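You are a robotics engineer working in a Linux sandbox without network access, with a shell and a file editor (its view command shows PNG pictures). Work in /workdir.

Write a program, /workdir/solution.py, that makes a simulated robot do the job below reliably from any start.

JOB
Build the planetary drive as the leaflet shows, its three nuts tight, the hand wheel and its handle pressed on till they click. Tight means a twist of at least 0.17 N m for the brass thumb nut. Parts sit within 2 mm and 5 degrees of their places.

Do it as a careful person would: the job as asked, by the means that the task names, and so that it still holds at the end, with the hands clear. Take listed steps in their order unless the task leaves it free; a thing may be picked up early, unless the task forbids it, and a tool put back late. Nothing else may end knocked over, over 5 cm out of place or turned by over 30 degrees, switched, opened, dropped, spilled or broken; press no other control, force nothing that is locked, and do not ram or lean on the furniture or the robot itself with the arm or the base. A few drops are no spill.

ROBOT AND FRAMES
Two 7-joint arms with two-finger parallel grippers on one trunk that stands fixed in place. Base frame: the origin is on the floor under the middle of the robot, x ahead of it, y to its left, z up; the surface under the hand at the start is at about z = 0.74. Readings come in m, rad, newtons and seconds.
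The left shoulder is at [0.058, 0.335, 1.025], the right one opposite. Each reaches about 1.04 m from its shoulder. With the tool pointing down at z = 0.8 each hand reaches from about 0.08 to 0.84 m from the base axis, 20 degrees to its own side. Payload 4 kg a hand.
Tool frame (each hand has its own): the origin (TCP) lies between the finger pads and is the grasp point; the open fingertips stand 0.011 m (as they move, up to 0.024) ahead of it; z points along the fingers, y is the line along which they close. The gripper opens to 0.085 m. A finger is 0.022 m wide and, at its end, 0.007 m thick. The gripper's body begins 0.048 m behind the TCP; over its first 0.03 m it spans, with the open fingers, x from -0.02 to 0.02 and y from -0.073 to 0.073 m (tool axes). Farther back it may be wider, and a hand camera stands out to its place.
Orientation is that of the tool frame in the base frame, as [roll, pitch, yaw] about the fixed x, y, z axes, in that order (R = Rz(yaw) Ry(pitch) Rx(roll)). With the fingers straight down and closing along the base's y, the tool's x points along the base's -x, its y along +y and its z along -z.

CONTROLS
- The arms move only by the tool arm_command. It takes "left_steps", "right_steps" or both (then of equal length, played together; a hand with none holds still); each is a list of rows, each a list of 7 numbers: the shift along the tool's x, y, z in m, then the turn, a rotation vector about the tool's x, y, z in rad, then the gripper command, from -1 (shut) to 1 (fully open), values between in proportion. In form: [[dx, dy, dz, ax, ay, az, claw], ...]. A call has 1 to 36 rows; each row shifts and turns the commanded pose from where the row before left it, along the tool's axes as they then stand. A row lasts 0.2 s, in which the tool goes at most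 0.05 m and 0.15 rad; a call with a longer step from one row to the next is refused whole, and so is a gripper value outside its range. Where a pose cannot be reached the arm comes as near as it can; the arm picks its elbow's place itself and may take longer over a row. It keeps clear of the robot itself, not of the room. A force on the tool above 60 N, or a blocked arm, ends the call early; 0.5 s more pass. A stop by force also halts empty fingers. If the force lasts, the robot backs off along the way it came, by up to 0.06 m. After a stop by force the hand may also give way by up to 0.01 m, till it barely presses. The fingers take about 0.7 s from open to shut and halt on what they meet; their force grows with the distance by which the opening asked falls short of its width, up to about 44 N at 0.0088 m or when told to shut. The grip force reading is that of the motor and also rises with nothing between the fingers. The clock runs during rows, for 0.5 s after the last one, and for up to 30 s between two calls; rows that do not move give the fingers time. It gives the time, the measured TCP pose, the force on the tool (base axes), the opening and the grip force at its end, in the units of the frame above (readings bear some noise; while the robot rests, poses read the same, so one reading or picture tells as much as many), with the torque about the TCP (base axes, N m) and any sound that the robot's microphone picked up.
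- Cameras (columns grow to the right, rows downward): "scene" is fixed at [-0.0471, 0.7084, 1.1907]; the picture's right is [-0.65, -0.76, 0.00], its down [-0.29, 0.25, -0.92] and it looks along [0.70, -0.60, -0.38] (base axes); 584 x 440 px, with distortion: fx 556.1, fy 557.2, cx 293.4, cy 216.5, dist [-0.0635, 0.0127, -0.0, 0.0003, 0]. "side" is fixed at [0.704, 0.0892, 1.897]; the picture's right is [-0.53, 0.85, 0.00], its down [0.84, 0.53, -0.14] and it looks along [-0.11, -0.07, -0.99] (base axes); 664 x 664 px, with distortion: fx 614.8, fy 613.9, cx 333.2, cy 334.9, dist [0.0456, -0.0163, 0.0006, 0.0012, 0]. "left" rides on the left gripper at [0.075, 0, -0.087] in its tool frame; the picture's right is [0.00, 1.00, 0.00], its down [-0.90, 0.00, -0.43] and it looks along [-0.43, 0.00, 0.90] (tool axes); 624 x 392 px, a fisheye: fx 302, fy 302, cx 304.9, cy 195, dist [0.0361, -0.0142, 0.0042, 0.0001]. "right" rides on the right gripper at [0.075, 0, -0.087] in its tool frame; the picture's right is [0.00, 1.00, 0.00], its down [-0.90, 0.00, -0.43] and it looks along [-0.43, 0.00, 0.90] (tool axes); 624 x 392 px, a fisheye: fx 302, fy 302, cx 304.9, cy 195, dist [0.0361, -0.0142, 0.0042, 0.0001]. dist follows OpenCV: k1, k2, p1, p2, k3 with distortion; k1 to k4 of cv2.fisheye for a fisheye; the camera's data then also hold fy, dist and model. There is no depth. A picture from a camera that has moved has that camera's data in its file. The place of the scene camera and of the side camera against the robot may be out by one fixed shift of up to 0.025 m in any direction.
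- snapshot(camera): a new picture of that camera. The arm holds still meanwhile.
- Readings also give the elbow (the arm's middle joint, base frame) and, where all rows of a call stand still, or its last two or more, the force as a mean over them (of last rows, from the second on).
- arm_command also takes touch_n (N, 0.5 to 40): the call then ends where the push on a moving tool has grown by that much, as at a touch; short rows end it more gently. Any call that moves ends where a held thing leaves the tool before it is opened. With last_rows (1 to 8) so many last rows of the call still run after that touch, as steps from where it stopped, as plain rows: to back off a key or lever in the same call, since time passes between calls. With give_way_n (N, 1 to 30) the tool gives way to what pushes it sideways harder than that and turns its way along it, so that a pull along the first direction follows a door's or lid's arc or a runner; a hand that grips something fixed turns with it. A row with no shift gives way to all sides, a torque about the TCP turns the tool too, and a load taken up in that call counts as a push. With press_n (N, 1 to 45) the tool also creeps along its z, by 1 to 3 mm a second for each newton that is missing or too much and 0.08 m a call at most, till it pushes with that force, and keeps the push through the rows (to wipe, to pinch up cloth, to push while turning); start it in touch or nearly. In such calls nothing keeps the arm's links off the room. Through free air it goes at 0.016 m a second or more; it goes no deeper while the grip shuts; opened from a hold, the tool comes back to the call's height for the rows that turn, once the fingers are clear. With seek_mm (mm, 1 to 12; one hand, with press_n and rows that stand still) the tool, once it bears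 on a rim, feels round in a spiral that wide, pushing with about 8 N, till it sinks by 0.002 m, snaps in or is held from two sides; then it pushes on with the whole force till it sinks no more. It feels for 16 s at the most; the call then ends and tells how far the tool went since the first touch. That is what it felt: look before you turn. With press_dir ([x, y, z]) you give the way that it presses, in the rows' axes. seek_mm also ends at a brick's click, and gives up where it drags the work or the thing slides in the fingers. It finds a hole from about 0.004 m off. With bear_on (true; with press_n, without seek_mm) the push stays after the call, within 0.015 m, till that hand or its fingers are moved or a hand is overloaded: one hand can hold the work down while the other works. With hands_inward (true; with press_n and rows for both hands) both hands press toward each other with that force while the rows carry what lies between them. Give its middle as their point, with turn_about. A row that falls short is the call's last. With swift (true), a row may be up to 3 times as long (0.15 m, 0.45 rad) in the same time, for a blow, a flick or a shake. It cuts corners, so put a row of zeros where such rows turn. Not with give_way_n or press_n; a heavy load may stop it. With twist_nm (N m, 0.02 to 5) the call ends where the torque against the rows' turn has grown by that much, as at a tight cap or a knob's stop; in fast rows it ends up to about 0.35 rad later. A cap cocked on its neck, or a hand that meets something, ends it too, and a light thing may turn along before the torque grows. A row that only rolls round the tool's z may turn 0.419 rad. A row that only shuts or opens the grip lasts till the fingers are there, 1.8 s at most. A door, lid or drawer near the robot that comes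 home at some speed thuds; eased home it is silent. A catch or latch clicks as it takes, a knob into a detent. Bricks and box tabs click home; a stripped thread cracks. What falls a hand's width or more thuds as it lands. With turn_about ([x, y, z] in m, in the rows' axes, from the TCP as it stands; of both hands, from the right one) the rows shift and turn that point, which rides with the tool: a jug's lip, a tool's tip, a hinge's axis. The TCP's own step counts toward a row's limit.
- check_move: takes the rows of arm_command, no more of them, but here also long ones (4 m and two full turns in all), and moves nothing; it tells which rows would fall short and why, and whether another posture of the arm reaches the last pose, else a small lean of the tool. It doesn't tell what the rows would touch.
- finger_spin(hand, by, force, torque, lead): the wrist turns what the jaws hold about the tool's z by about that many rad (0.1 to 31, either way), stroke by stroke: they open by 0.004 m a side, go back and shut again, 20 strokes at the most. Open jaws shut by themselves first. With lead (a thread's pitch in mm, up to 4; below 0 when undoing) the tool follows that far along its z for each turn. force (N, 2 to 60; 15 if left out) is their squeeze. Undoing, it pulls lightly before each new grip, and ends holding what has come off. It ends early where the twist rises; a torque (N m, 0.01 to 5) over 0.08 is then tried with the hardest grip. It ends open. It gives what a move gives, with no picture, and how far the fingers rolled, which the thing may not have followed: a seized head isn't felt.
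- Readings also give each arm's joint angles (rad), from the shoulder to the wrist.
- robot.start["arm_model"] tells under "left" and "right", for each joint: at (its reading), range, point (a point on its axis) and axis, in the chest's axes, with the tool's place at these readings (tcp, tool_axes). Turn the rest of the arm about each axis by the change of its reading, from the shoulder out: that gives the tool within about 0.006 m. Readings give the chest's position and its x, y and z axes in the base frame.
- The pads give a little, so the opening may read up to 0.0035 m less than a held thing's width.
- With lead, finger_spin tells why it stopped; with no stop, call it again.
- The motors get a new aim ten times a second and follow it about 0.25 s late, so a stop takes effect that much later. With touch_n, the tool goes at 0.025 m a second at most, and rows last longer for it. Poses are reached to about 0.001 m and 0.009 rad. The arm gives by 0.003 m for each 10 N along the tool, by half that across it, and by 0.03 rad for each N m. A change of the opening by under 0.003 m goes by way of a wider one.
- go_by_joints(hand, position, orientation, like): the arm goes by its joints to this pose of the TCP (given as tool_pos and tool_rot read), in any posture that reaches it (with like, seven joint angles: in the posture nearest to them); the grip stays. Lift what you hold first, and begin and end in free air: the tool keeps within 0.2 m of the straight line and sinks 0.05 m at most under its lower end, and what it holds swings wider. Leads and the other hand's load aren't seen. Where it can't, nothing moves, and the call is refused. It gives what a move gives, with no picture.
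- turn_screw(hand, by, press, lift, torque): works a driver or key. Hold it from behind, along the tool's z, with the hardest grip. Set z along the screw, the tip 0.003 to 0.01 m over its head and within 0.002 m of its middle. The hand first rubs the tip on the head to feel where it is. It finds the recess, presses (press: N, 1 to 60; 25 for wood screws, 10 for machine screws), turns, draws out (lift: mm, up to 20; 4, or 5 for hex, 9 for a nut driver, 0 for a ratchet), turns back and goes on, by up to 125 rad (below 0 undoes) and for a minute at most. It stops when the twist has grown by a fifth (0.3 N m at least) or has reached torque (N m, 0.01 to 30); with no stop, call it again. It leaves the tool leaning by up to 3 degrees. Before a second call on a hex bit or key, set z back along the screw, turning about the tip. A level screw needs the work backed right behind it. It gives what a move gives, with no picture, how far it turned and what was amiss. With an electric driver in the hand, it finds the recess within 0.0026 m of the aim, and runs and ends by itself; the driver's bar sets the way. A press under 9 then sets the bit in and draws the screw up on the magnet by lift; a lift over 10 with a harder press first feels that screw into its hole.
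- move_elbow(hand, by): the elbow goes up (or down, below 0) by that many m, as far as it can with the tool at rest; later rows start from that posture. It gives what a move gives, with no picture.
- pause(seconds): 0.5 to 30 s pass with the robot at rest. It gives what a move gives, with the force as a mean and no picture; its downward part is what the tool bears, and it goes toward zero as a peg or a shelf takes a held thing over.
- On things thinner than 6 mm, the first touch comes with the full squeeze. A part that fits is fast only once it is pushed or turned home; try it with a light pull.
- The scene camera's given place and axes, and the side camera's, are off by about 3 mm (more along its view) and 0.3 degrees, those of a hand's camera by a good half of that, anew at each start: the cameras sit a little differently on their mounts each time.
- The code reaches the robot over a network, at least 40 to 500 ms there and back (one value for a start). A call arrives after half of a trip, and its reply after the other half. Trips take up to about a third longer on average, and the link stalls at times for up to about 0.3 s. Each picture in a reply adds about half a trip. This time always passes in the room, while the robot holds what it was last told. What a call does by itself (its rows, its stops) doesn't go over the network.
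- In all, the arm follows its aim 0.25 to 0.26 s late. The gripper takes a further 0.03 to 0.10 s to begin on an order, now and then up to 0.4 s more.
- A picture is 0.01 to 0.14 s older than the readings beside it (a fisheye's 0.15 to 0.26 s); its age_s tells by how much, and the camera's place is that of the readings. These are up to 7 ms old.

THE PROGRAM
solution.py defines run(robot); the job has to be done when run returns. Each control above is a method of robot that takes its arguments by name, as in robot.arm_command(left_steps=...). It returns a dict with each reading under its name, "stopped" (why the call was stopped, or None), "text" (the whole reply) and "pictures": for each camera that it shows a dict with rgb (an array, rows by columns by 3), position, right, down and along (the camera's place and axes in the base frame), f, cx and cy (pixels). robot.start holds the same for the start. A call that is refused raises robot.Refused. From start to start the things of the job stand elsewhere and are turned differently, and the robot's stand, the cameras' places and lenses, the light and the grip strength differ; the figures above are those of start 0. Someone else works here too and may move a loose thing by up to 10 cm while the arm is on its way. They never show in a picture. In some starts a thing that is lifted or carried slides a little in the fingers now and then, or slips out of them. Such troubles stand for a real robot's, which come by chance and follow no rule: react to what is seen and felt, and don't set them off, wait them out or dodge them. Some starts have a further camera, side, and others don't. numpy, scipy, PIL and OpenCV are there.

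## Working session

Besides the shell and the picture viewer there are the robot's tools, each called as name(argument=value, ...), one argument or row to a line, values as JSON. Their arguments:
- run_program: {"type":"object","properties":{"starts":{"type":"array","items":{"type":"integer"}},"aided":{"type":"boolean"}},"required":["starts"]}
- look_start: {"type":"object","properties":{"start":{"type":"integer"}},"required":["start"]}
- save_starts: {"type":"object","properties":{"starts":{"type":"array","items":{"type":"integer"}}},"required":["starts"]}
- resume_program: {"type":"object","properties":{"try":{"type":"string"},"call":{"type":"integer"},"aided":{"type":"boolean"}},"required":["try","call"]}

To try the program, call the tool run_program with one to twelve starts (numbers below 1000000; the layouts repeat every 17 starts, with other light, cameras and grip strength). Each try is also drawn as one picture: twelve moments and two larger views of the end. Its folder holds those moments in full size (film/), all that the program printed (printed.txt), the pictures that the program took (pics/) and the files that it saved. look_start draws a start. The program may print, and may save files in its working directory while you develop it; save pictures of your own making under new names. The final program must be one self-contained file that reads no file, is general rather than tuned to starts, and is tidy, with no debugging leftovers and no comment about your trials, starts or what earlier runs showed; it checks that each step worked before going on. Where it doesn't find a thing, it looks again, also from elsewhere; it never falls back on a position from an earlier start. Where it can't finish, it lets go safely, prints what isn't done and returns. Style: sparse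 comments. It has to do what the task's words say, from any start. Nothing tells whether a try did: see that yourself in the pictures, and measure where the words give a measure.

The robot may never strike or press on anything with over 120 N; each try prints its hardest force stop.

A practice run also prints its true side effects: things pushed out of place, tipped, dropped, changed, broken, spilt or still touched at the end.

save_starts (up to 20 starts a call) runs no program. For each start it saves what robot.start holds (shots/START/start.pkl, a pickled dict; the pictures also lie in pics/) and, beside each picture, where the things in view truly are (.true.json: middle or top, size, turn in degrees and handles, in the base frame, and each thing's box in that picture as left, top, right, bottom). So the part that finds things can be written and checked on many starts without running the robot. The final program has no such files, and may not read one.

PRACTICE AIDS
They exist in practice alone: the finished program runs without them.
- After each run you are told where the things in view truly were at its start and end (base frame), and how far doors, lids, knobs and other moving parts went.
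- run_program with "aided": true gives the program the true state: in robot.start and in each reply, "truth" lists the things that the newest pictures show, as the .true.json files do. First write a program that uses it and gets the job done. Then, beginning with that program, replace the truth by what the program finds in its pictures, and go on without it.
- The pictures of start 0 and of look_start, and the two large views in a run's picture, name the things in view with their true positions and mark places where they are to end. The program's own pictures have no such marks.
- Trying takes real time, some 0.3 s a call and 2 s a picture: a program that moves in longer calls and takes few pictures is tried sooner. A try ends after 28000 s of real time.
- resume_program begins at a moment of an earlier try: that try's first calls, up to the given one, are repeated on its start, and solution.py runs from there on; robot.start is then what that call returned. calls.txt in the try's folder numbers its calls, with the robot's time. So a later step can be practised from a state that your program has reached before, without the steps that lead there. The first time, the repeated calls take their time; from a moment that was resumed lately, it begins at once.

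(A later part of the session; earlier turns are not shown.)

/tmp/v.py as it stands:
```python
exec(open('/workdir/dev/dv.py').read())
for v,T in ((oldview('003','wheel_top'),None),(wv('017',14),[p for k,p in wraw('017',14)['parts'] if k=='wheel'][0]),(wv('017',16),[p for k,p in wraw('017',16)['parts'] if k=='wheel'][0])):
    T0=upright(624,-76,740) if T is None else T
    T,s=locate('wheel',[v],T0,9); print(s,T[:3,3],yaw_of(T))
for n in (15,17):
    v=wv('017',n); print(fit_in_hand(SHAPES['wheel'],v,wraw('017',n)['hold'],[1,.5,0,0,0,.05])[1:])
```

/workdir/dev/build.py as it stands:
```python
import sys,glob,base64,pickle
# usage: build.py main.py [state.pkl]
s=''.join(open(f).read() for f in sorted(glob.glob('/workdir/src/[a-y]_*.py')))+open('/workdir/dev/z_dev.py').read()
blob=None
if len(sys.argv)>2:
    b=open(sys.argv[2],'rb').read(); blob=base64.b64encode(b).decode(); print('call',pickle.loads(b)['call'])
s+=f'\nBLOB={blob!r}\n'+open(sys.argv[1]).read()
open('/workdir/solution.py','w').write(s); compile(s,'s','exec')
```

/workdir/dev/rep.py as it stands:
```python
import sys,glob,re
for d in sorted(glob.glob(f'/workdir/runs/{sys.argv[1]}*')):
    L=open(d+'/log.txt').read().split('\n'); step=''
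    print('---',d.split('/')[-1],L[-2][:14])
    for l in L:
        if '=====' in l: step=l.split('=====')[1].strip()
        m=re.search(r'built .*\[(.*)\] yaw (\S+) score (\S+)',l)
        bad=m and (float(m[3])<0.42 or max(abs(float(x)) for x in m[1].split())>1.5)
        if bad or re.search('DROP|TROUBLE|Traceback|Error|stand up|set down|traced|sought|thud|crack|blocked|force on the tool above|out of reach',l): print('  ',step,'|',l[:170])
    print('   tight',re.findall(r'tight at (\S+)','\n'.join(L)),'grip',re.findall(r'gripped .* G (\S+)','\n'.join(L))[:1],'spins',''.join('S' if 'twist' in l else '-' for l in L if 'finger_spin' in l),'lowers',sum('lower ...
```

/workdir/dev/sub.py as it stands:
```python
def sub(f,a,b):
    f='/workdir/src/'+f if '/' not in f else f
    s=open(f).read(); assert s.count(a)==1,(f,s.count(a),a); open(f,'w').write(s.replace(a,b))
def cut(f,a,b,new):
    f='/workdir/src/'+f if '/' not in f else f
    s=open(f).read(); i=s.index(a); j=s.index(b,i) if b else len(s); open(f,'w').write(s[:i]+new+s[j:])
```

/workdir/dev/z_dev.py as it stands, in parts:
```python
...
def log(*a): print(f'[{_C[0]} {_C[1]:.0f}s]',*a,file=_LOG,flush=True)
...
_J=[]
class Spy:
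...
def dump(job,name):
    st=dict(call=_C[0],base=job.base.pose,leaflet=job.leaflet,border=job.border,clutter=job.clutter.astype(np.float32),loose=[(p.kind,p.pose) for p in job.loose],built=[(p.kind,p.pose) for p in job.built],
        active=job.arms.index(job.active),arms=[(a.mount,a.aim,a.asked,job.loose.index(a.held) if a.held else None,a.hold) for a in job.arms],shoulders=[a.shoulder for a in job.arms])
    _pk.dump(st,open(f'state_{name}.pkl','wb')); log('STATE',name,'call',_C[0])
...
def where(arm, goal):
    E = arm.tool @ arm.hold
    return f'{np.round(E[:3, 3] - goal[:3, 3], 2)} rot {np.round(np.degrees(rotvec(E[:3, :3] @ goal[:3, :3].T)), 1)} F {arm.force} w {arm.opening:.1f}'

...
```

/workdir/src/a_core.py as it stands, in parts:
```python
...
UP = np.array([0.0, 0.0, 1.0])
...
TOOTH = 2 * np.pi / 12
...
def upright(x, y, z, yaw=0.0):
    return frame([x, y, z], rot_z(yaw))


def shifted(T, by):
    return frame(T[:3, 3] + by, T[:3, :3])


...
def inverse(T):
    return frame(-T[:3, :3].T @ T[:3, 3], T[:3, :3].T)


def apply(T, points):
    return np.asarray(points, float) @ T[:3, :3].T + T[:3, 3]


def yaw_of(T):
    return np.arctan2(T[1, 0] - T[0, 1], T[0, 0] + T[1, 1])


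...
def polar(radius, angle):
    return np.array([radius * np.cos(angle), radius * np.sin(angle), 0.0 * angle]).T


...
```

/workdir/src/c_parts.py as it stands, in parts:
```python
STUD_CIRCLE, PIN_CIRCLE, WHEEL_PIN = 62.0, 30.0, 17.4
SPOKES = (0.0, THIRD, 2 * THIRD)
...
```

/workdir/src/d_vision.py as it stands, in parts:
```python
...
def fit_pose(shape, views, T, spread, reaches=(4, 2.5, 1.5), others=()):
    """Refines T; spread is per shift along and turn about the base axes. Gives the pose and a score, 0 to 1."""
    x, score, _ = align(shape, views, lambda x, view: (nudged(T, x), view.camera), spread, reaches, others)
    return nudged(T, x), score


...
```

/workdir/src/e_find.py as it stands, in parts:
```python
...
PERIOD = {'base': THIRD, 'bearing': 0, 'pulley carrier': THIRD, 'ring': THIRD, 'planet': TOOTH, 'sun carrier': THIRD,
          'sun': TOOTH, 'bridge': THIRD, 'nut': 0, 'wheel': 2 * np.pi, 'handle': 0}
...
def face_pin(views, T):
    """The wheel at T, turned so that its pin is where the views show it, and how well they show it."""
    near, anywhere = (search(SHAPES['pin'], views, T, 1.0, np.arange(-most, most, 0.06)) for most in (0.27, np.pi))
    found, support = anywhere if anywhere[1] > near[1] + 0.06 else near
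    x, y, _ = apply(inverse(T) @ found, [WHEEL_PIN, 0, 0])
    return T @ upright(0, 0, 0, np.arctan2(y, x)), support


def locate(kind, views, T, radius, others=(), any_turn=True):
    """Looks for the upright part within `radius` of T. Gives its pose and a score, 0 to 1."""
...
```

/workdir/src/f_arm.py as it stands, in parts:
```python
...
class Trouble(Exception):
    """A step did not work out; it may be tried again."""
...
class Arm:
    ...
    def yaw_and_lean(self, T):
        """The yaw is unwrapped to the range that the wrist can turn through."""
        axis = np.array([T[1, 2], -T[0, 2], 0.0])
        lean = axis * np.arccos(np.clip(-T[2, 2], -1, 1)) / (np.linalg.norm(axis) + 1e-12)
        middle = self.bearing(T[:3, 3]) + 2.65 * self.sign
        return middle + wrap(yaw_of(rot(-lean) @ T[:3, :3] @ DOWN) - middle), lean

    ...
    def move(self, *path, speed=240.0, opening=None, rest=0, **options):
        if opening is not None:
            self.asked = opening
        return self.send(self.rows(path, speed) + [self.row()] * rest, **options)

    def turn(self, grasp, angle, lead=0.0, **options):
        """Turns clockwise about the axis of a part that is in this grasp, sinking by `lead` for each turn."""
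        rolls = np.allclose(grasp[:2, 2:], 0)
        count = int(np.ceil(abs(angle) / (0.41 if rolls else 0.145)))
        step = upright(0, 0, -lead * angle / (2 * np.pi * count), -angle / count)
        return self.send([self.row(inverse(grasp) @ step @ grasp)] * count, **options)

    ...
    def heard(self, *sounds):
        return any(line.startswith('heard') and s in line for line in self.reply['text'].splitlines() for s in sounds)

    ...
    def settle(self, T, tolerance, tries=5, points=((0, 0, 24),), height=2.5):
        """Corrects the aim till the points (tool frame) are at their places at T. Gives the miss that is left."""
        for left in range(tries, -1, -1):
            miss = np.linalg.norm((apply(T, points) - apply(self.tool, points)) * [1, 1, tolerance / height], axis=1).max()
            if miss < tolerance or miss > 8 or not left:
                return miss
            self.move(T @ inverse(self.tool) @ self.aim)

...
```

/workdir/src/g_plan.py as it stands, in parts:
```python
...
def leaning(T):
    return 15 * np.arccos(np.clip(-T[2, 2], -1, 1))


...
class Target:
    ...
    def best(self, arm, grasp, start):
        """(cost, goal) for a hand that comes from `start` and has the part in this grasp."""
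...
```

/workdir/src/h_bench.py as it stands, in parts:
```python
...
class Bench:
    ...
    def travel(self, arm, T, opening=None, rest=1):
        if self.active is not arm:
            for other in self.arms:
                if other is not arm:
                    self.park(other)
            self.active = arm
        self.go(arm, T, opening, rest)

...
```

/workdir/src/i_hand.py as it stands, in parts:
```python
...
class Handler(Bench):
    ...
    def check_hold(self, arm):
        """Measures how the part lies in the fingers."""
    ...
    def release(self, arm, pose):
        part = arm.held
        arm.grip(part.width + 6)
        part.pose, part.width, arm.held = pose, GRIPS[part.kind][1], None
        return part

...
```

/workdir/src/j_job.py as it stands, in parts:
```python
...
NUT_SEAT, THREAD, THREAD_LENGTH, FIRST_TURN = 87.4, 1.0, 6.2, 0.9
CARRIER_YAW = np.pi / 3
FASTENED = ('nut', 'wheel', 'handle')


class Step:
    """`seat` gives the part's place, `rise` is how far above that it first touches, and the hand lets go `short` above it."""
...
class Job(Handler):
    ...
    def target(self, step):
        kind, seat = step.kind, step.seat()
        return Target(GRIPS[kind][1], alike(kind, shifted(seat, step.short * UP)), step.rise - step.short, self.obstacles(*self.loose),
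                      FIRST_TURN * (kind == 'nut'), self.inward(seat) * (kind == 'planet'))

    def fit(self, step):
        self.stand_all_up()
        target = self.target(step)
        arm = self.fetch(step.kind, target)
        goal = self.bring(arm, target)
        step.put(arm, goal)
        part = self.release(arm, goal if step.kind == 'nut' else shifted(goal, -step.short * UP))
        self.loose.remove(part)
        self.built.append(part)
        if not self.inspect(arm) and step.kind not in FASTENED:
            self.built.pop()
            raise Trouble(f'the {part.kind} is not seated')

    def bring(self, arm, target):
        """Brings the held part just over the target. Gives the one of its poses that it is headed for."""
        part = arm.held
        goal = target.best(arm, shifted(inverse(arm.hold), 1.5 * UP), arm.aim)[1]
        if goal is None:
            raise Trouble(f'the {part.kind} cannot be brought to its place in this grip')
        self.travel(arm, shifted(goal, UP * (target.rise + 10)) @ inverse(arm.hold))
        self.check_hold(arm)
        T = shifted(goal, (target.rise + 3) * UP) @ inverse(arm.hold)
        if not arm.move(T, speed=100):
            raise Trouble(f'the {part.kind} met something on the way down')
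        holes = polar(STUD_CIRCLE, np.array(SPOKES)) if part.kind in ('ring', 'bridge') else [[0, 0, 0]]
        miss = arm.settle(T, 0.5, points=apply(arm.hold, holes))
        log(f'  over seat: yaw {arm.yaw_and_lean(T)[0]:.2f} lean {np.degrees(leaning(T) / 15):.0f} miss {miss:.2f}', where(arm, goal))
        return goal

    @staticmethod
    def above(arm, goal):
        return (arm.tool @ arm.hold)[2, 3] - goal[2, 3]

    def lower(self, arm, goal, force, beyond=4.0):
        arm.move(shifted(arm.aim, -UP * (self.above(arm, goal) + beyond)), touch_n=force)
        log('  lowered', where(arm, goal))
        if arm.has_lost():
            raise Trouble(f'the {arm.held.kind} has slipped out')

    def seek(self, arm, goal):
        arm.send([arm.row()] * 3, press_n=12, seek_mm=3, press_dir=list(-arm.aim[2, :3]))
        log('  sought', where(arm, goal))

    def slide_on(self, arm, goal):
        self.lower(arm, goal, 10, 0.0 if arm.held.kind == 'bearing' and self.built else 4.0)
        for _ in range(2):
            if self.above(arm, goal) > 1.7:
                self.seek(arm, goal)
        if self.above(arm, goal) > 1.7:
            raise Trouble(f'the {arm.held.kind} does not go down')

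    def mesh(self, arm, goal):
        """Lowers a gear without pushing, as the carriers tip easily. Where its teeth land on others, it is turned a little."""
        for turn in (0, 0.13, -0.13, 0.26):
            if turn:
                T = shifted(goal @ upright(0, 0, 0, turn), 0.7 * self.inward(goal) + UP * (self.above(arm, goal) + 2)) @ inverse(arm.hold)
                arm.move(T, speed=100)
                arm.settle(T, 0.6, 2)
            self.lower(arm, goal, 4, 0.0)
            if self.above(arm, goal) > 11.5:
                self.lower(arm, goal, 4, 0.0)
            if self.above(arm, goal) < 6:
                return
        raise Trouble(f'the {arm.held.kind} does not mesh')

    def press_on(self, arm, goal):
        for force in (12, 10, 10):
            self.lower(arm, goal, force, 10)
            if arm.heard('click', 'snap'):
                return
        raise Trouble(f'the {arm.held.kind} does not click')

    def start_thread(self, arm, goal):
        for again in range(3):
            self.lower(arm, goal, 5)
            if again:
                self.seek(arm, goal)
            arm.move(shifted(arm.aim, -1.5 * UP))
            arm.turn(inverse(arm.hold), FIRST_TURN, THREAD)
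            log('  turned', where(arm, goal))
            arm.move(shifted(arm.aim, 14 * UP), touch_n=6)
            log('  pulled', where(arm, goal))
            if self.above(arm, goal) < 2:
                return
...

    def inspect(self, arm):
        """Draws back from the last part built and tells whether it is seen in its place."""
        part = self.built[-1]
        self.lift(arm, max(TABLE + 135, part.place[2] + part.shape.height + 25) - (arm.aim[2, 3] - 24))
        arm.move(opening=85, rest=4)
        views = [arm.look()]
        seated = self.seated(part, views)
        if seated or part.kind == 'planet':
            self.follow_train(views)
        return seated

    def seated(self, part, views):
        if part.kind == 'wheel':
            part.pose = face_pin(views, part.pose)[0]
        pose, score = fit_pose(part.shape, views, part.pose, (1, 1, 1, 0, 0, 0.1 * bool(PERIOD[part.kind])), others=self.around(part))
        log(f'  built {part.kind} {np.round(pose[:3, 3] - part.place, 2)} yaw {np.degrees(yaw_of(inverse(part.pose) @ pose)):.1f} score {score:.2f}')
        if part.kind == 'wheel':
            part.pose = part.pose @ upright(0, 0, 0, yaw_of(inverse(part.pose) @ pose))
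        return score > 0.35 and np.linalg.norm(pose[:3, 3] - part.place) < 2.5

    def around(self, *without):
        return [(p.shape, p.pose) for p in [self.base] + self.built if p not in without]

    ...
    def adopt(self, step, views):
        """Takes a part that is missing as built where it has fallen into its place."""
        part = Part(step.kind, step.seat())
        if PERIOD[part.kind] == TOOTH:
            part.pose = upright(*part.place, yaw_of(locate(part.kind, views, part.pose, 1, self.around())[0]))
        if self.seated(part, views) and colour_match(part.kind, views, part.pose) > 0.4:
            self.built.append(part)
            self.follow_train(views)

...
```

```bash
cd /workdir; cp -r src bak/src_036; cat > /tmp/e.py <<'E'
import sys; sys.path.insert(0,'/workdir/dev')
from sub import *
J='j_job.py'
sub(J,"""FASTENED = ('nut', 'wheel', 'handle')
""","""FASTENED = ('nut', 'wheel', 'handle')
# A part that lands on a rim is tried again this far to the side.
ASIDE = (0 * UP, 0 * UP, *polar(1.3, np.pi / 3 * np.array([0, 2, 4, 1, 3, 5])))
""")
cut(J,"        goal = self.bring(arm, target)\n","        part = self.release(","""        goal = target.best(arm, shifted(inverse(arm.hold), 1.5 * UP), arm.aim)[1]
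        if goal is None:
            raise Trouble(f'the {step.kind} cannot be brought to its place in this grip')
        for aside in ASIDE:
            self.bring(arm, shifted(goal, aside), target.rise)
            if step.put(arm, shifted(goal, aside)):
                break
            log('  ASIDE after', np.round(aside, 1))
        else:
            raise Trouble(f'the {step.kind} does not go into its place')
""")
cut(J,"    def bring(self, arm, target):","    @staticmethod\n    def above","""    def bring(self, arm, goal, rise):
        \"\"\"Brings the held part just over where it first touches, `rise` above the goal.\"\"\"
        part = arm.held
        self.travel(arm, shifted(goal, (rise + 10) * UP) @ inverse(arm.hold))
        self.check_hold(arm)
        T = shifted(goal, (rise + 3) * UP) @ inverse(arm.hold)
        if not arm.move(T, speed=100):
            raise Trouble(f'the {part.kind} met something on the way down')
        holes = polar(STUD_CIRCLE, np.array(SPOKES)) if part.kind in ('ring', 'bridge') else [[0, 0, 0]]
        miss = arm.settle(T, 0.5, points=apply(arm.hold, holes))
        log(f'  over seat: yaw {arm.yaw_and_lean(T)[0]:.2f} lean {np.degrees(leaning(T) / 15):.0f} miss {miss:.2f}', where(arm, goal))

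""")
cut(J,"    def seek(self, arm, goal):","    def mesh(","""    def slide_on(self, arm, goal):
        self.lower(arm, goal, 10, 0.0 if arm.held.kind == 'bearing' and self.built else 4.0)
        return self.above(arm, goal) < 1.7

""")
sub(J,"""            if self.above(arm, goal) < 6:
                return
""","""            if self.above(arm, goal) < 6:
                return True
""")
cut(J,"    def press_on(self","    def inspect(","""    def press_on(self, arm, goal):
        for force in (12, 10, 10):
            self.lower(arm, goal, force, 10)
            if arm.heard('click', 'snap'):
                return True
        return False

    def start_thread(self, arm, goal):
        \"\"\"Gives the nut a first turn and pulls lightly to feel whether the thread has taken.\"\"\"
        self.lower(arm, goal, 5)
        arm.move(shifted(arm.aim, -1.5 * UP))
        arm.turn(inverse(arm.hold), FIRST_TURN, THREAD)
        log('  turned', where(arm, goal))
        arm.move(shifted(arm.aim, 14 * UP), touch_n=6)
        log('  pulled', where(arm, goal))
        return self.above(arm, goal) < 2

""")
sub(J,"""            part.pose = face_pin(views, part.pose)[0]
        pose, score = fit_pose(""","""            part.pose = face_pin(views, part.pose)[0]
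        elif PERIOD[part.kind] == TOOTH:
            part.pose = upright(*part.place, yaw_of(locate(part.kind, views, part.pose, 1.5, self.around(part))[0]))
        pose, score = fit_pose(""")
sub(J,"""        if PERIOD[part.kind] == TOOTH:
            part.pose = upright(*part.place, yaw_of(locate(part.kind, views, part.pose, 1, self.around())[0]))
""","")
E
python /tmp/e.py
cat > dev/main8.py <<'E'
_A=ASIDE; _fit=Job.fit; _rng=[None]
def _fit2(self,step):
    global ASIDE
    e=polar(ERR,_rng[0].uniform(0,6.28)) * (step.put.__name__!='mesh')
    log('INJECT',np.round(e,1)); ASIDE=[a+e for a in _A]
    return _fit(self,step)
Job.fit=_fit2
_run=run; _init=Job.__init__; _attempt=Job.attempt
def _init2(self,robot):
    _init(self,robot); _J.append(self); _rng[0]=np.random.default_rng(int(abs(self.arms[0].tool[0,3])*1000)%1000)
def _attempt2(self,step):
    dump(self,f'{len(self.built):02d}'); log('=====',len(self.built),step.kind); return _attempt(self,step)
Job.__init__=_init2; Job.attempt=_attempt2
def run(robot): _run(Spy(robot))
ERR=1.8
E
python dev/build.py dev/main8.py; sed -i 's/|sought|/|sought|ASIDE|/' dev/rep.py
```

```text
(no output)
```

run_program(
  starts=[127,128,129],
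  aided=true,
)

```text
start 127: the program ran to its end; ended at 1162 s after 707 calls; force stops 0; side effects: none; picture: runs/037_start127/film.png
truly, at the start (base frame, m): ball bearing middle [0.584, -0.332, 0.744], turned 16.0 degrees; ball bearing middle [0.574, -0.069, 0.744], turned -28.0 degrees; pulley carrier middle [0.61, 0.496, 0.758], turned 173.0 degrees; sun carrier middle [0.795, 0.051, 0.761], turned 167.0 degrees; ring gear middle [0.586, 0.323, 0.752], turned 22.0 degrees; planet gear middle [0.764, -0.144, 0.749], turned 136.0 degrees; planet gear middle [0.46, -0.035, 0.749], turned -169.0 degrees; planet gear middle [0.915, -0.234, 0.749], turned 58.0 degrees; ring gear middle [0.771, 0.356, 0.752], turned 73.0 degrees; planet gear middle [0.425, -0.183, 0.749], turned 59.0 degrees; planet gear middle [0.848, 0.235, 0.749], turned -159.0 degrees; planet gear middle [0.771, -0.041, 0.749], turned 120.0 degrees; sun gear middle [0.659, -0.284, 0.765], turned 158.0 degrees; bearing bridge middle [0.84, 0.52, 0.746], turned -172.0 degrees; brass thumb nut middle [0.453, -0.118, 0.747], turned -3.0 degrees; brass thumb nut middle [0.564, 0.07, 0.747], turned 153.0 degrees
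truly, at the end (base frame, m): ball bearing middle [0.665, 0.141, 0.827], turned 89.0 degrees; ball bearing middle [0.665, 0.141, 0.753], turned -44.0 degrees; pulley carrier middle [0.669, 0.147, 0.769], turned 150.0 degrees; sun carrier middle [0.668, 0.147, 0.791], turned 151.0 degrees; ring gear middle [0.661, 0.148, 0.783], turned 30.0 degrees; planet gear middle [0.68, 0.167, 0.804], turned -164.0 degrees; planet gear middle [0.68, 0.167, 0.779], turned 102.0 degrees; planet gear middle [0.68, 0.115, 0.804], turned 76.0 degrees; ring gear middle [0.661, 0.148, 0.808], turned 30.0 degrees; planet gear middle [0.635, 0.141, 0.779], turned 43.0 degrees; planet gear middle [0.68, 0.115, 0.779], turned -107.0 degrees; planet gear middle [0.634, 0.141, 0.804], turned -135.0 degrees; sun gear middle [0.665, 0.141, 0.82], turned 178.0 degrees; bearing bridge middle [0.657, 0.127, 0.827], turned 150.0 degrees; brass thumb nut middle [0.727, 0.14, 0.835], turned -28.0 degrees; brass thumb nut middle [0.634, 0.194, 0.835], turned 144.0 degrees
pulley carrier: the pulley carrier is not where it was
The drive is built.

start 128: the program ran to its end; ended at 1294 s after 850 calls; force stops 0; side effects: none; picture: runs/037_start128/film.png
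truly, at the start (base frame, m): ball bearing middle [0.769, -0.14, 0.744], turned -74.0 degrees; ball bearing middle [0.603, -0.252, 0.744], turned -77.0 degrees; pulley carrier middle [0.502, 0.489, 0.758], turned -51.0 degrees; sun carrier middle [0.638, -0.062, 0.761], turned -41.0 degrees; ring gear middle [0.419, 0.228, 0.752], turned 32.0 degrees; planet gear middle [0.478, 0.08, 0.749], turned -120.0 degrees; planet gear middle [0.673, -0.382, 0.749], turned -69.0 degrees; planet gear middle [0.573, -0.157, 0.749], turned -18.0 degrees; ring gear middle [0.691, 0.295, 0.752], turned 105.0 degrees; planet gear middle [0.751, -0.079, 0.749], turned 53.0 degrees; planet gear middle [0.76, -0.015, 0.749], turned 103.0 degrees; planet gear middle [0.721, -0.204, 0.749], turned -152.0 degrees; sun gear middle [0.516, -0.015, 0.765], turned -86.0 degrees; bearing bridge middle [0.755, 0.492, 0.746], turned -68.0 degrees; brass thumb nut middle [0.663, -0.167, 0.747], turned 4.0 degrees; brass thumb nut middle [0.422, 0.065, 0.747], turned -10.0 degrees
truly, at the end (base frame, m): ball bearing middle [0.615, 0.09, 0.827], turned -70.0 degrees; ball bearing middle [0.615, 0.09, 0.753], turned -77.0 degrees; pulley carrier middle [0.608, 0.09, 0.769], turned -89.0 degrees; sun carrier middle [0.608, 0.091, 0.791], turned -92.0 degrees; ring gear middle [0.611, 0.098, 0.783], turned 30.0 degrees; planet gear middle [0.63, 0.117, 0.779], turned -135.0 degrees; planet gear middle [0.63, 0.065, 0.779], turned -15.0 degrees; planet gear middle [0.585, 0.09, 0.779], turned -45.0 degrees; ring gear middle [0.611, 0.083, 0.808], turned 150.0 degrees; planet gear middle [0.585, 0.091, 0.804], turned 111.0 degrees; planet gear middle [0.629, 0.064, 0.804], turned 82.0 degrees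; planet gear middle [0.631, 0.116, 0.804], turned -103.0 degrees; sun gear middle [0.615, 0.091, 0.82], turned -67.0 degrees; bearing bridge middle [0.63, 0.09, 0.827], turned -90.0 degrees; brass thumb nut middle [0.584, 0.144, 0.835], turned -7.0 degrees; brass thumb nut middle [0.677, 0.09, 0.835], turned -27.0 degrees
handle: the handle does not go into its place
handle: the handle does not go into its place
handle: the handle does not go into its place
The drive is built.

start 129: the program ran to its end; ended at 1207 s after 716 calls; force stops 0; side effects: none; picture: runs/037_start129/film.png
truly, at the start (base frame, m): ball bearing middle [0.522, -0.008, 0.744], turned 99.0 degrees; ball bearing middle [0.576, -0.297, 0.744], turned 95.0 degrees; pulley carrier middle [0.552, 0.234, 0.758], turned 74.0 degrees; sun carrier middle [0.654, -0.097, 0.761], turned 1.0 degrees; ring gear middle [0.463, 0.407, 0.752], turned -93.0 degrees; planet gear middle [0.467, -0.048, 0.749], turned -79.0 degrees; planet gear middle [0.763, -0.03, 0.749], turned 37.0 degrees; planet gear middle [0.971, -0.217, 0.749], turned -173.0 degrees; ring gear middle [0.73, 0.248, 0.752], turned 153.0 degrees; planet gear middle [0.458, 0.013, 0.749], turned -170.0 degrees; planet gear middle [0.465, 0.146, 0.749], turned 20.0 degrees; planet gear middle [0.534, -0.133, 0.749], turned 62.0 degrees; sun gear middle [0.606, -0.222, 0.765], turned 38.0 degrees; bearing bridge middle [0.723, 0.466, 0.746], turned -3.0 degrees; brass thumb nut middle [0.737, -0.344, 0.747], turned -1.0 degrees; brass thumb nut middle [0.663, -0.181, 0.747], turned 144.0 degrees
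truly, at the end (base frame, m): ball bearing middle [0.615, 0.09, 0.753], turned 100.0 degrees; ball bearing middle [0.615, 0.09, 0.827], turned 93.0 degrees; pulley carrier middle [0.618, 0.084, 0.769], turned 30.0 degrees; sun carrier middle [0.618, 0.084, 0.791], turned 29.0 degrees; ring gear middle [0.624, 0.09, 0.783], turned -90.0 degrees; planet gear middle [0.63, 0.116, 0.779], turned -107.0 degrees; planet gear middle [0.584, 0.091, 0.804], turned -42.0 degrees; planet gear middle [0.629, 0.064, 0.804], turned -165.0 degrees; ring gear middle [0.61, 0.082, 0.808], turned 150.0 degrees; planet gear middle [0.629, 0.064, 0.779], turned 137.0 degrees; planet gear middle [0.585, 0.09, 0.779], turned -15.0 degrees; planet gear middle [0.63, 0.116, 0.804], turned 105.0 degrees; sun gear middle [0.615, 0.09, 0.82], turned 59.0 degrees; bearing bridge middle [0.608, 0.104, 0.827], turned 30.0 degrees; brass thumb nut middle [0.584, 0.036, 0.835], turned 24.0 degrees; brass thumb nut middle [0.677, 0.09, 0.835], turned 104.0 degrees
ring: the left hand was stopped: stopped in row 12 (left hand): the held thing left the tool; the commanded pose is now the measured one
planet: no planet in sight
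planet: no planet in sight
The drive is built.
```

```bash
cd /workdir; python dev/rep.py 037 | cut -c1-190
```

```text
--- 037_start127 [705 1156s]   
   1 pulley carrier | [63 102s] TROUBLE the pulley carrier is not where it was
   1 pulley carrier | [80 130s]   traced pulley carrier score 0.35 at [600.2 547.9 740.5] tilt 1
   1 pulley carrier | [92 149s]   ASIDE after [1.7 0.5 0. ]
   8 planet | [240 325s] set down at [505. 140. 740.] needed -6 limit 58 wound 5.0
   10 planet | [296 399s] set down at [505. 140. 740.] needed -30 limit 58 wound 3.4
   12 bridge | [369 500s] set down at [465. 180. 740.] needed -18 limit 58 wound 2.4
   13 bearing | [408 552s]   ASIDE after [-0.2 -1.8  0. ]
   15 nut | [513 766s]   ASIDE after [ 1.2 -1.4  0. ]
   18 handle | [705 1156s]   built handle [-1.55 -0.12  1.35] yaw 0.0 score 0.47
   tight ['0.13', '0.09', '0.19'] grip ['21.4'] spins S-S-S- lowers 25
--- 037_start128 [849 1290s]   
   0 bearing | [43 78s]   ASIDE after [ 1.7 -0.6  0. ]
   0 bearing | [50 84s]   ASIDE after [ 1.7 -0.6  0. ]
   0 bearing | [54 88s]   ASIDE after [ 3.  -0.6  0. ]
   0 bearing | [60 94s]   ASIDE after [1.  0.5 0. ]
   0 bearing | [64 98s]   ASIDE after [ 1.  -1.8  0. ]
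   0 bearing | [71 105s]   ASIDE after [2.3 0.5 0. ]
   13 bearing | [313 426s]   ASIDE after [-1.5  1.   0. ]
   18 handle | [558 961s] set down at [455.  80. 740.] needed -18 limit 58 wound 4.0
   18 handle | [581 991s]   ASIDE after [1.  1.5 0. ]
   18 handle | [592 1002s]   ASIDE after [1.  1.5 0. ]
   18 handle | [601 1011s]   ASIDE after [2.3 1.5 0. ]
   18 handle | [607 1018s]   ASIDE after [0.4 2.6 0. ]
   18 handle | [615 1026s]   ASIDE after [0.4 0.4 0. ]
   18 handle | [625 1036s]   ASIDE after [1.7 2.6 0. ]
   18 handle | [633 1045s]   ASIDE after [-0.3  1.5  0. ]
   18 handle | [643 1055s]   ASIDE after [1.7 0.4 0. ]
   18 handle | [643 1055s] TROUBLE the handle does not go into its place
   18 handle | [645 1056s] set down at [455.  80. 740.] needed -7 limit 58 wound 4.0
   18 handle | [670 1091s]   ASIDE after [-1.6  0.8  0. ]
   18 handle | [679 1100s]   ASIDE after [-1.6  0.8  0. ]
   18 handle | [686 1108s]   ASIDE after [-0.3  0.8  0. ]
   18 handle | [693 1116s]   ASIDE after [-2.3  1.9  0. ]
   18 handle | [701 1124s]   ASIDE after [-2.3 -0.3  0. ]
   18 handle | [712 1134s]   ASIDE after [-1.   1.9  0. ]
   18 handle | [723 1145s]   ASIDE after [-2.9  0.8  0. ]
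   18 handle | [730 1153s]   ASIDE after [-1.  -0.3  0. ]
   18 handle | [730 1153s] TROUBLE the handle does not go into its place
   18 handle | [732 1154s] set down at [455.  80. 740.] needed -1 limit 58 wound 0.3
   18 handle | [761 1193s]   ASIDE after [-0.2  1.8  0. ]
   18 handle | [771 1203s]   ASIDE after [-0.2  1.8  0. ]
   18 handle | [778 1210s]   ASIDE after [1.1 1.8 0. ]
   18 handle | [789 1221s]   ASIDE after [-0.9  2.9  0. ]
   18 handle | [796 1228s]   ASIDE after [-0.9  0.7  0. ]
   18 handle | [802 1235s]   ASIDE after [0.4 2.9 0. ]
   18 handle | [810 1243s]   ASIDE after [-1.5  1.8  0. ]
   18 handle | [821 1253s]   ASIDE after [0.4 0.7 0. ]
   18 handle | [821 1253s] TROUBLE the handle does not go into its place
   18 handle | [822 1253s] set down at [455.  80. 740.] needed 0 limit 58 wound 5.0
   18 handle | [849 1290s]   built handle [-2.42  0.11  0.  ] yaw 0.0 score 0.55
   tight ['-0.02', '-0.16', '-0.06'] grip ['41.3'] spins SSSSSS lowers 99
--- 037_start129 [714 1201s]   
   2 ring | [91 149s] TROUBLE the left hand was stopped: stopped in row 12 (left hand): the held thing left the tool; the commanded pose is now the measured one
   2 ring | [109 179s]   traced ring score 0.56 at [526.3 263.6 740.9] tilt 0
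   2 ring | [109 179s]   traced planet score 0.00 False
   10 planet | [271 378s] TROUBLE no planet in sight
   10 planet | [279 392s]   built planet [ 0.35 -1.31  0.89] yaw 0.2 score 0.25
   10 planet | [279 392s]   traced planet score 0.00 False
   10 planet | [303 436s]   traced planet score 0.00 False
   10 planet | [303 436s] TROUBLE no planet in sight
   10 planet | [311 448s]   built planet [0.25 0.56 0.02] yaw -5.6 score 0.28
   10 planet | [311 448s]   traced planet score 0.00 False
   10 planet | [343 496s]   traced planet score 0.49 at [ 970.5 -217.5  740.8] tilt 1
   10 planet | [351 506s] set down at [455.  80. 740.] needed 42 limit 58 wound 0.8
   12 bridge | [420 599s]   ASIDE after [1.6 0.9 0. ]
   18 handle | [714 1201s]   built handle [-1.6  -0.69  0.87] yaw 0.0 score 0.59
   tight ['0.45', '0.35', '0.52'] grip ['28.8'] spins SSSSSS lowers 24
```

```bash
cd /workdir; awk '/===== 17 wheel/,0' runs/037_start128/log.txt | grep -v "(look\|touch'\]" | cut -c1-200 | head -64; echo ...; tail -12 runs/037_start128/log.txt | cut -c1-200
```

```text
[532 925s] ===== 17 wheel
[532 925s] INJECT [ 1.7 -0.6  0. ]
[532 925s] direct [0.9]
[532 925s] pick wheel left [ 465. -189.  740.] yaw 2.23 lean 0
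[534 928s]   seen wheel [0.1 0.1 0. ] score 0.54 colour 1.00
[538 933s]   gripped 53.8 err [-0.   0.4  0.4] F [ 1.  -0.9 -0.3] G 41.4
[541 938s]   hold fixed [ 0.3  0.6 -0. ] [ 0.  -0.   1.4] 0.54; moved [ 0.3  0.6 -0. ] [ 0.  -0.   1.5] 0.54; free [-0.   0.6  0.5] [-0.  -0.2  1.5] 0.56;
[542 940s]   over seat: yaw 4.18 lean 0 miss 0.49 [ 0.02 -0.49 11.54] rot [-0.1  0.1 -0.2] F [ 0.1 -0.1 -0.5] w 53.8
[543 941s]   lowered [-0.73  0.37 -0.36] rot [ 0.   0.2 -0.1] F [-1.2  0.1  0.1] w 53.8
[547 945s]   built wheel [ 0.18  0.04 -0.48] yaw 0.3 score 0.54
[547 945s] STATE 18 call 547
[547 945s] ===== 18 handle
[547 945s] INJECT [1.  1.5 0. ]
[547 945s] direct [inf]
[547 945s] relay [6.8]
[547 945s] pick handle right [ 874. -246.  740.] yaw -3.14 lean 18
[552 956s]   seen handle [1.6 0.3 0. ] score 0.60 colour 1.00
[556 960s]   gripped 18.6 err [-0.9  1.3 -0.6] F [0.3 0.1 1.3] G 41.5
[558 961s]    ! check_move ['every row is in reach']
[558 961s] set down at [455.  80. 740.] needed -18 limit 58 wound 4.0
[561 969s]   down [-3.4 -1.9  0.2] None [1.272, 0.857, 0.539, 1.667, -0.312, 0.522, -0.675]
[563 971s] direct [0.2]
[563 971s] pick handle right [452.  78. 740.] yaw -3.14 lean 0
[565 973s]   seen handle [-0.4  0.   0. ] score 0.64 colour 0.99
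[569 978s]   gripped 19.0 err [-0.3 -0.1  0.1] F [-0.2 -0.1  0.6] G 42.2
[572 982s]   hold fixed [-0.   0.3  0. ] [-0. -0. -0.] 0.48; moved [-0.   0.3  0. ] [-0. -0.  0.] 0.48; free [-0.2  0.3  0.2] [-0.  -0.3  0. ] 0.50;
[578 987s]   over seat: yaw -3.15 lean 0 miss 0.70 [ 0.02  0.7  18.25] rot [ 0.1 -0.1  0.3] F [ 0.7  0.6 -0.4] w 19.0
[579 989s]   lowered [ 0.22  0.1  13.25] rot [ 0.1 -0.1  0.2] F [-0.2  0.3 -0.9] w 19.0
[580 990s]   lowered [ 0.52 -0.   13.25] rot [ 0.1 -0.1  0.2] F [-0.4  0.2  1.4] w 19.0
[581 991s]   lowered [ 0.62 -0.   13.15] rot [ 0.1 -0.1  0.2] F [-0.1  0.1  1.8] w 19.0
[581 991s]   ASIDE after [1.  1.5 0. ]
[583 993s]   hold fixed [-0.3  0.2  0. ] [ 0. -0.  0.] 0.45; moved [-0.3  0.2  0. ] [ 0.  0. -0.] 0.45; free [-0.8  0.1  0.5] [-0.  -1.3  0. ] 0.48;
[589 998s]   over seat: yaw -3.15 lean 0 miss 0.88 [ 0.8   0.35 18.74] rot [0.4 0.3 0.3] F [-0.4 -0.3  0. ] w 19.0
[590 999s]   lowered [ 0.55  0.32 13.34] rot [ 0.5 -0.1  0.2] F [-1.5 -0.4  1.5] w 19.0
[591 1000s]   lowered [ 0.55 -0.06 13.14] rot [ 0.2 -0.1  0.2] F [ 0.3 -1.   2.2] w 19.0
[592 1002s]   lowered [ 1.11  0.04 13.15] rot [ 0.2 -0.5  0.2] F [-0.6 -0.9  2.2] w 19.0
[592 1002s]   ASIDE after [1.  1.5 0. ]
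[594 1003s]   hold fixed [-0.2  0.1  0. ] [-0. -0. -0.] 0.36; moved [-0.3  0.1  0. ] [-0.  0.  0.] 0.36; free [-1.1 -0.   0.4] [-0.  -2.6  0. ] 0.48;
[598 1006s]   over seat: yaw -3.15 lean 2 miss 0.33 [-0.25 -0.13 17.2 ] rot [ 0.2 -0.2  0.1] F [-0.1 -0.5  0.1] w 19.0
[599 1008s]   lowered [-0.08 -0.02 12.3 ] rot [-0.1 -0.3  0.2] F [-0.4 -0.1  1.9] w 19.0
[600 1009s]   lowered [-0.15 -0.52 10.8 ] rot [-0.1 -0.2  0.2] F [ 0.2 -0.6 -0.2] w 19.0
[601 1011s]   lowered [-0.09 -0.95 -0.19] rot [ 0.  -0.6  0.2] F [-0.9 -0.5  1.9] w 19.0
[601 1011s]   ASIDE after [2.3 1.5 0. ]
[603 1012s]   hold fixed [-0.1  0.2 -0. ] [ 0.  0. -0.] 0.31; moved [-0.2  0.3 -0. ] [ 0.  0. -0.] 0.32; free [-1.   0.3 -0.4] [-0. -3. -0.] 0.35;
[604 1014s]   over seat: yaw -3.15 lean 2 miss 0.48 [-0.2   0.44 17.7 ] rot [-0.1  0.1 -0.3] F [ 0.2  0.  -0.6] w 19.0
[605 1015s]   lowered [ 0.78  0.13 12.4 ] rot [-0.1 -0.  -0.3] F [-0.5  0.4  1.2] w 19.0
[606 1016s]   lowered [ 0.95 -0.33 12.1 ] rot [-0.2  0.3 -0.3] F [0.4 0.5 1.7] w 19.0
[607 1018s]   lowered [ 1.35  0.33 12.1 ] rot [-0.1 -0.1 -0.4] F [ 0.3 -0.2  1.8] w 19.0
[607 1018s]   ASIDE after [0.4 2.6 0. ]
[609 1019s]   hold fixed [-0.1 -0.3 -0. ] [-0. -0. -0.] 0.34; moved [-0.1 -0.3 -0. ] [-0.  0. -0.] 0.34; free [-1.1 -0.3  0.1] [-0.  -2.7  0. ] 0.36;
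[612 1022s]   over seat: yaw -3.15 lean 2 miss 0.45 [ 0.31  0.32 17.8 ] rot [ 0.2  0.2 -0.4] F [ 0.1 -1.4 -1.1] w 19.0
[613 1024s]   lowered [ 0.86  0.02 -0.3 ] rot [ 0.2 -0.2 -0.2] F [-0.5  0.2  1.8] w 19.0
[614 1025s]   lowered [ 0.95  0.09 -0.4 ] rot [ 0.3 -0.5 -0.3] F [-0.6 -0.5  1.1] w 19.0
[615 1026s]   lowered [ 1.09  0.07 -0.4 ] rot [ 0.4 -0.1 -0.3] F [-0.4 -0.9  3.4] w 19.0
[615 1026s]   ASIDE after [0.4 0.4 0. ]
[617 1028s]   hold fixed [0.1 0.1 0. ] [ 0. -0. -0.] 0.31; moved [0.1 0.3 0. ] [ 0.  0. -0.] 0.31; free [-1.6  0.2  0.1] [-0.  -4.3  0. ] 0.39;
[622 1032s]   over seat: yaw -3.15 lean 7 miss 0.45 [-0.38 -0.23 17.75] rot [-0.1 -0.3  0.1] F [ 0.1  0.  -0.2] w 19.0
[623 1033s]   lowered [ 1.41 -0.58 11.67] rot [ 0.2 -0.8  0.1] F [ 0.2 -0.8  1.2] w 18.7
[624 1035s]   lowered [ 1.09 -0.38 11.35] rot [ 0.2 -0.4  0. ] F [ 0.7 -0.1  1.7] w 18.7
[625 1036s]   lowered [ 1.21 -0.53 10.67] rot [-0.1 -0.8  0.1] F [ 0.2 -0.2  1.9] w 18.7
[625 1036s]   ASIDE after [1.7 2.6 0. ]
[627 1037s]   hold fixed [-0.3 -0.3 -0. ] [-0.  0.  0.] 0.29; moved [-0.4 -0.9 -0. ] [0. 0. 0.] 0.25; free [-0.7 -0.6  0.8] [-0.  1. -0.] 0.33;
[630 1040s]   over seat: yaw -3.15 lean 7 miss 0.15 [-0.03 -0.03 18.74] rot [-0.1  0.1  0.2] F [-0.2  0.4  0.5] w 18.7
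[631 1042s]   lowered [ 1.64 -0.55  0.55] rot [ 0.2 -0.4  0.1] F [ 1.  -0.5  2.1] w 18.7
...
[834 1272s] direct [0.2]
[834 1272s] pick handle right [455.  80. 740.] yaw 0.53 lean 0
[836 1274s]    (look 123 right) [ 0.6  0.9 -0.4  1.3  0.4  1.   2.6]
[836 1274s]   seen handle [-0.1  0.1  0. ] score 0.57 colour 1.00
[840 1279s]   gripped 18.7 err [0.6 0.5 0.8] F [-0.2 -0.1 -0.5] G 41.5
[843 1283s]    (look 124 right) [ 0.5  1.1 -0.4  0.5  0.4  1.6  2.9]
[843 1283s]   hold fixed [-0.5  0.2 -0. ] [ 0.  0. -0.] 0.48; moved [-0.5  0.2 -0. ] [0. 0. 0.] 0.47; free [-0.3  0.2 -0.3] [-0.  -0.4 -0. ] 0.48;
[844 1284s]   over seat: yaw 0.51 lean 0 miss 0.50 [ 0.01 -0.49 17.65] rot [-0.1  0.1 -0.2] F [ 1.  -0.6  0.5] w 18.7
[845 1286s]    ! arm_command ['heard: snap', 'stopped in row 1 (right hand): touch']
[845 1286s]   lowered [-0.19 -0.99  0.05] rot [-0.1  0.1 -0.2] F [ 0.1 -0.3  0.9] w 18.7
[849 1290s]    (look 125 right) [ 0.6  1.1 -0.4  0.4  0.4  1.6  2.9]
[849 1290s]   built handle [-2.42  0.11  0.  ] yaw 0.0 score 0.55
```

```bash
cd /workdir; grep -n "^\[[0-9]* [0-9]*s\] planet " runs/037_start129/log.txt runs/029_start112/log.txt | cut -c1-260; awk '/===== 10 planet/,/===== 11/' runs/037_start129/log.txt | cut -c1-170 | head -70; cat dev/dv.py dev/v.py
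```

```text
runs/037_start129/log.txt:25:[32 54s] planet 0.58(764,-31) 0.60(534,-134) 0.70(466,-48) 0.58(464,146) 0.66(458,12) 0.30(973,-218)
runs/037_start129/log.txt:40:[48 94s] planet 
runs/037_start129/log.txt:107:[109 179s] planet 
runs/037_start129/log.txt:114:[125 205s] planet 
runs/037_start129/log.txt:246:[279 392s] planet 
runs/037_start129/log.txt:253:[293 418s] planet 0.00(658,171)
runs/037_start129/log.txt:259:[303 436s] planet 
runs/037_start129/log.txt:269:[311 448s] planet 
runs/037_start129/log.txt:276:[326 468s] planet 0.23(971,-216)
runs/029_start112/log.txt:25:[35 52s] planet 0.62(763,-30) 0.65(534,-133) 0.65(465,146) 0.65(467,-48) 0.68(458,13) 0.50(970,-217)
[271 378s] ===== 10 planet
[271 378s] INJECT [-0.  0.  0.]
[271 378s] TROUBLE no planet in sight
[273 382s]    (look 69 left) [ 0.1  0.8 -0.6  1.2  0.5  1.3  2.7]
[275 386s]    (look 70 left) [ 0.3  0.8 -0.3  1.2  0.2  1.2  1.4]
[277 389s]    (look 71 left) [ 0.5  0.7  0.1  1.2 -0.1  1.2  0.1]
[279 392s]    (look 72 left) [ 0.7  0.8  0.5  1.2 -0.4  1.2 -1.2]
[279 392s]   carrier by 1.1 to -1.3 score 0.53
[279 392s]   built planet [ 0.35 -1.31  0.89] yaw 0.2 score 0.25
[279 392s]   traced planet score 0.00 False
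[279 392s] planet 
[281 401s]    (look 73 left) [-0.6  0.3 -0.4  2.2  0.2  0.7  2.9]
[283 402s]    (look 74 left) [-0.4  0.5 -0.4  1.7  0.3  0.8  2.8]
[285 404s]    (look 75 left) [-0.3  0.6 -0.3  1.6  0.4  0.6  2.7]
[289 414s]    (look 76 right) [ 0.5  0.4 -0.3  1.9  0.2  0.8  2.9]
[291 416s]    (look 77 right) [ 0.3  0.6 -0.3  1.6  0.2  0.9  2.9]
[293 418s]    (look 78 right) [ 0.3  0.7 -0.2  1.4  0.3  0.7  2.8]
[293 418s] planet 0.00(658,171)
[297 426s]    (look 79 left) [ 0.   0.9 -0.5  1.   0.4  1.3  2.8]
[299 430s]    (look 80 left) [ 0.2  0.8 -0.2  1.   0.1  1.3  1.5]
[301 433s]    (look 81 left) [ 0.3  0.8  0.1  1.  -0.1  1.3  0.1]
[303 436s]    (look 82 left) [ 0.5  0.9  0.5  1.  -0.4  1.3 -1.2]
[303 436s]   traced planet score 0.00 False
[303 436s] planet 
[303 436s] INJECT [-0.  0.  0.]
[303 436s] TROUBLE no planet in sight
[305 438s]    (look 83 left) [ 0.5  0.9  0.5  1.  -0.4  1.3 -1.2]
[307 441s]    (look 84 left) [ 0.3  0.8  0.1  1.  -0.1  1.3  0.1]
[309 444s]    (look 85 left) [ 0.2  0.8 -0.2  1.   0.1  1.3  1.5]
[311 448s]    (look 86 left) [ 0.   0.9 -0.5  1.   0.4  1.3  2.8]
[311 448s]   carrier by -0.1 to -1.5 score 0.57
[311 448s]   built planet [0.25 0.56 0.02] yaw -5.6 score 0.28
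[311 448s]   traced planet score 0.00 False
[311 448s] planet 
[313 452s]    (look 87 left) [-0.3  0.3 -0.6  2.2  0.3  0.8  2.8]
[315 454s]    (look 88 left) [-0.2  0.5 -0.5  1.7  0.4  0.9  2.7]
[318 457s]    (look 89 left) [-0.1  0.6 -0.4  1.6  0.5  0.6  2.6]
[322 464s]    (look 90 right) [ 0.   0.3 -0.3  2.1  0.1  0.8  2.9]
[324 466s]    (look 91 right) [ 0.   0.5 -0.3  1.7  0.2  0.8  2.9]
[326 468s]    (look 92 right) [ 0.1  0.6 -0.2  1.6  0.3  0.6  2.8]
[326 468s] planet 0.23(971,-216)
[328 471s]    (look 93 right) [ 0.1  1.3 -0.2  0.2  0.2  1.2  3. ]
[330 474s]    (look 94 right) [ 0.1  1.2 -0.1  0.3  0.1  1.2  1.5]
[332 477s]    (look 95 right) [ 0.1  1.2 -0.   0.2  0.   1.2  0. ]
[334 481s]    (look 96 right) [ 0.1  1.2  0.1  0.3 -0.1  1.2 -1.4]
[334 481s]     stray planet misfit 0.07 tilt 2 at [ 971. -217.  746.] low -0.2 score 0.57
[334 481s]     stray planet misfit 0.07 tilt 3 at [ 971. -218.  746.] low -0.1 score 0.56
[334 481s]     stray planet misfit 0.22 tilt 174 at [ 970. -217.  754.] low 1.1 score 0.37
[334 481s]     stray planet misfit 0.12 tilt 162 at [ 971. -218.  749.] low -4.5 score 0.36
[334 481s]     stray planet misfit 0.07 tilt 2 at [ 971. -217.  746.] low -0.2 score 0.56
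[334 481s]     stray planet misfit 0.07 tilt 2 at [ 971. -217.  746.] low -0.2 score 0.57
[334 481s]     stray planet misfit 0.07 tilt 175 at [ 971. -217.  744.] low -8.1 score 0.54
[334 481s]     stray planet misfit 0.22 tilt 174 at [ 970. -217.  754.] low 1.1 score 0.37
[337 485s]    (look 97 right) [ 0.1  1.4  0.1  0.3 -0.1  1.  -1.4]
[339 489s]    (look 98 right) [ 0.1  1.3 -0.   0.3  0.   1.   0. ]
[341 492s]    (look 99 right) [ 0.1  1.4 -0.1  0.3  0.2  1.   1.5]
[343 496s]    (look 100 right) [ 0.1  1.3 -0.3  0.2  0.3  1.1  3. ]
[343 496s]     stray planet misfit 0.08 tilt 1 at [ 970. -217.  747.] low 0.9 score 0.51
[343 496s]     stray planet misfit 0.07 tilt 1 at [ 970. -218.  747.] low 0.8 score 0.51
[343 496s]     stray planet misfit 0.26 tilt 178 at [ 970. -217.  753.] low 1.3 score 0.33
[343 496s]     stray planet misfit 0.15 tilt 158 at [ 969. -218.  751.] low -2.8 score 0.29
[343 496s]     stray planet misfit 0.08 tilt 1 at [ 970. -217.  747.] low 0.9 score 0.51
[343 496s]     stray planet misfit 0.08 tilt 1 at [ 970. -217.  747.] low 0.8 score 0.51
[343 496s]     stray planet misfit 0.08 tilt 177 at [ 970. -217.  745.] low -7.3 score 0.48
[343 496s]     stray planet misfit 0.25 tilt 178 at [ 970. -217.  753.] low 1.3 score 0.33
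[343 496s]   traced planet score 0.49 at [ 970.5 -217.5  740.8] tilt 1
[343 496s]   seen planet [0.2 0.4 0. ] score 0.54 colour 1.00
[343 496s] INJECT [-0.  0.  0.]
[343 496s] direct [inf]
[343 496s] relay [11.2]
import sys,glob,pickle; sys.path.insert(0,'/workdir/dev')
for f in sorted(glob.glob('/workdir/src/[a-e]_*.py')): exec(open(f).read())
from PIL import Image
from geo import grid
def _mount():
    a=np.array([-np.sin(0.4446),0,np.cos(0.4446)]); r=np.array([0,1.,0])
    return frame([75.2,0,-87.4],np.array([r,np.cross(a,r),a]).T)
MOUNT0=_mount()
def camT(c): return frame(np.array(c['position'])*1000,Rotation.from_matrix(np.array([c['right'],c['down'],c['along']]).T).as_matrix())
def pk(D,t): return pickle.load(open(glob.glob(f'/workdir/runs/{D}*/v_{t}.pkl')[0],'rb'))
def oldview(D,t,mount=None,src='cam'):
    c=pk(D,t)
    tool=camT(c)@inverse(MOUNT0) if src=='cam' else frame(c['p']*1000,c['R'])
    return View(c,tool,MOUNT0 if mount is None else mount,c.get('w',0.085)*1000)
def overlay(shape,T,v,size=420,others=(),margin=1.15):
    p,d=visible_edges(shape,T,v,others)
    uv=v.project(apply(T,p)) if len(p) else v.project(T[None,:3,3])
    lo,hi=uv.min(0),uv.max(0); c=(lo+hi)/2; h=max((hi-lo).max()/2*margin+3,20); s=size/(2*h)
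    M=np.array([[s,0,size/2-s*c[0]],[0,s,size/2-s*c[1]]])
    im=cv2.warpAffine(v.rgb,M,(size,size),flags=cv2.INTER_CUBIC)
    im=((im/255.)**0.8*255).astype(np.uint8)
    for q in uv*s+M[:,2]: cv2.circle(im,(int(q[0]*16),int(q[1]*16)),14,(255,0,255),-1,cv2.LINE_AA,4)
    return im
def rundir(D): return sorted(glob.glob(f'/workdir/runs/{D}*'))[0]
def wv(D,n):
    c=pickle.load(open(f'{rundir(D)}/w_{n:03d}.pkl','rb')); c['rgb']=cv2.imdecode(c['png'],1)
    v=View(c,c['tool'],c['mount'],c['opening']); v.side=c['side']; return v
def wraw(D,n): return pickle.load(open(f'{rundir(D)}/w_{n:03d}.pkl','rb'))
def show(D,n,kind=None,size=460,T=None,margin=1.25):
    v=wv(D,n); c=wraw(D,n)
    if kind is None and c['held']: kind,T=c['held'],v.tool@c['hold']
    elif T is None:
        ps=[p for k,p in c['parts'] if k==kind]; T=min(ps,key=lambda p:apart(p[:3,3],v.tool[:3,3]))
    im=overlay(SHAPES[kind],T,v,size,margin=margin); cv2.putText(im,f'{n} {kind}',(4,16),0,0.55,(255,255,0),1); return im
def state(D,k): return pickle.load(open(rundir(D)+f'/state_{k:02d}.pkl','rb'))
def scene(v,parts,cen,half=100,size=900,dots=True,only=None):
    uv0=v.project(np.array(cen,float)[None])[0]; s=size/(2*half)
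    M=np.array([[s,0,size/2-s*uv0[0]],[0,s,size/2-s*uv0[1]]])
    im=cv2.warpAffine(v.rgb,M,(size,size),flags=cv2.INTER_CUBIC); im=((im/255.)**0.8*255).astype(np.uint8)
    for j,(k,P) in enumerate(parts if dots else []):
        if only and k not in only: continue
        p,d=visible_edges(SHAPES[k],P,v,[(SHAPES[a],b) for i,(a,b) in enumerate(parts) if i!=j])
        if len(p):
            for q in v.project(apply(P,p))*s+M[:,2]: cv2.circle(im,(int(q[0]*16),int(q[1]*16)),18,(255,0,255),-1,cv2.LINE_AA,4)
    return im
exec(open('/workdir/dev/dv.py').read())
D=sys.argv[1]
grid([wv(D,int(n)).rgb for n in sys.argv[2:]],2)
```

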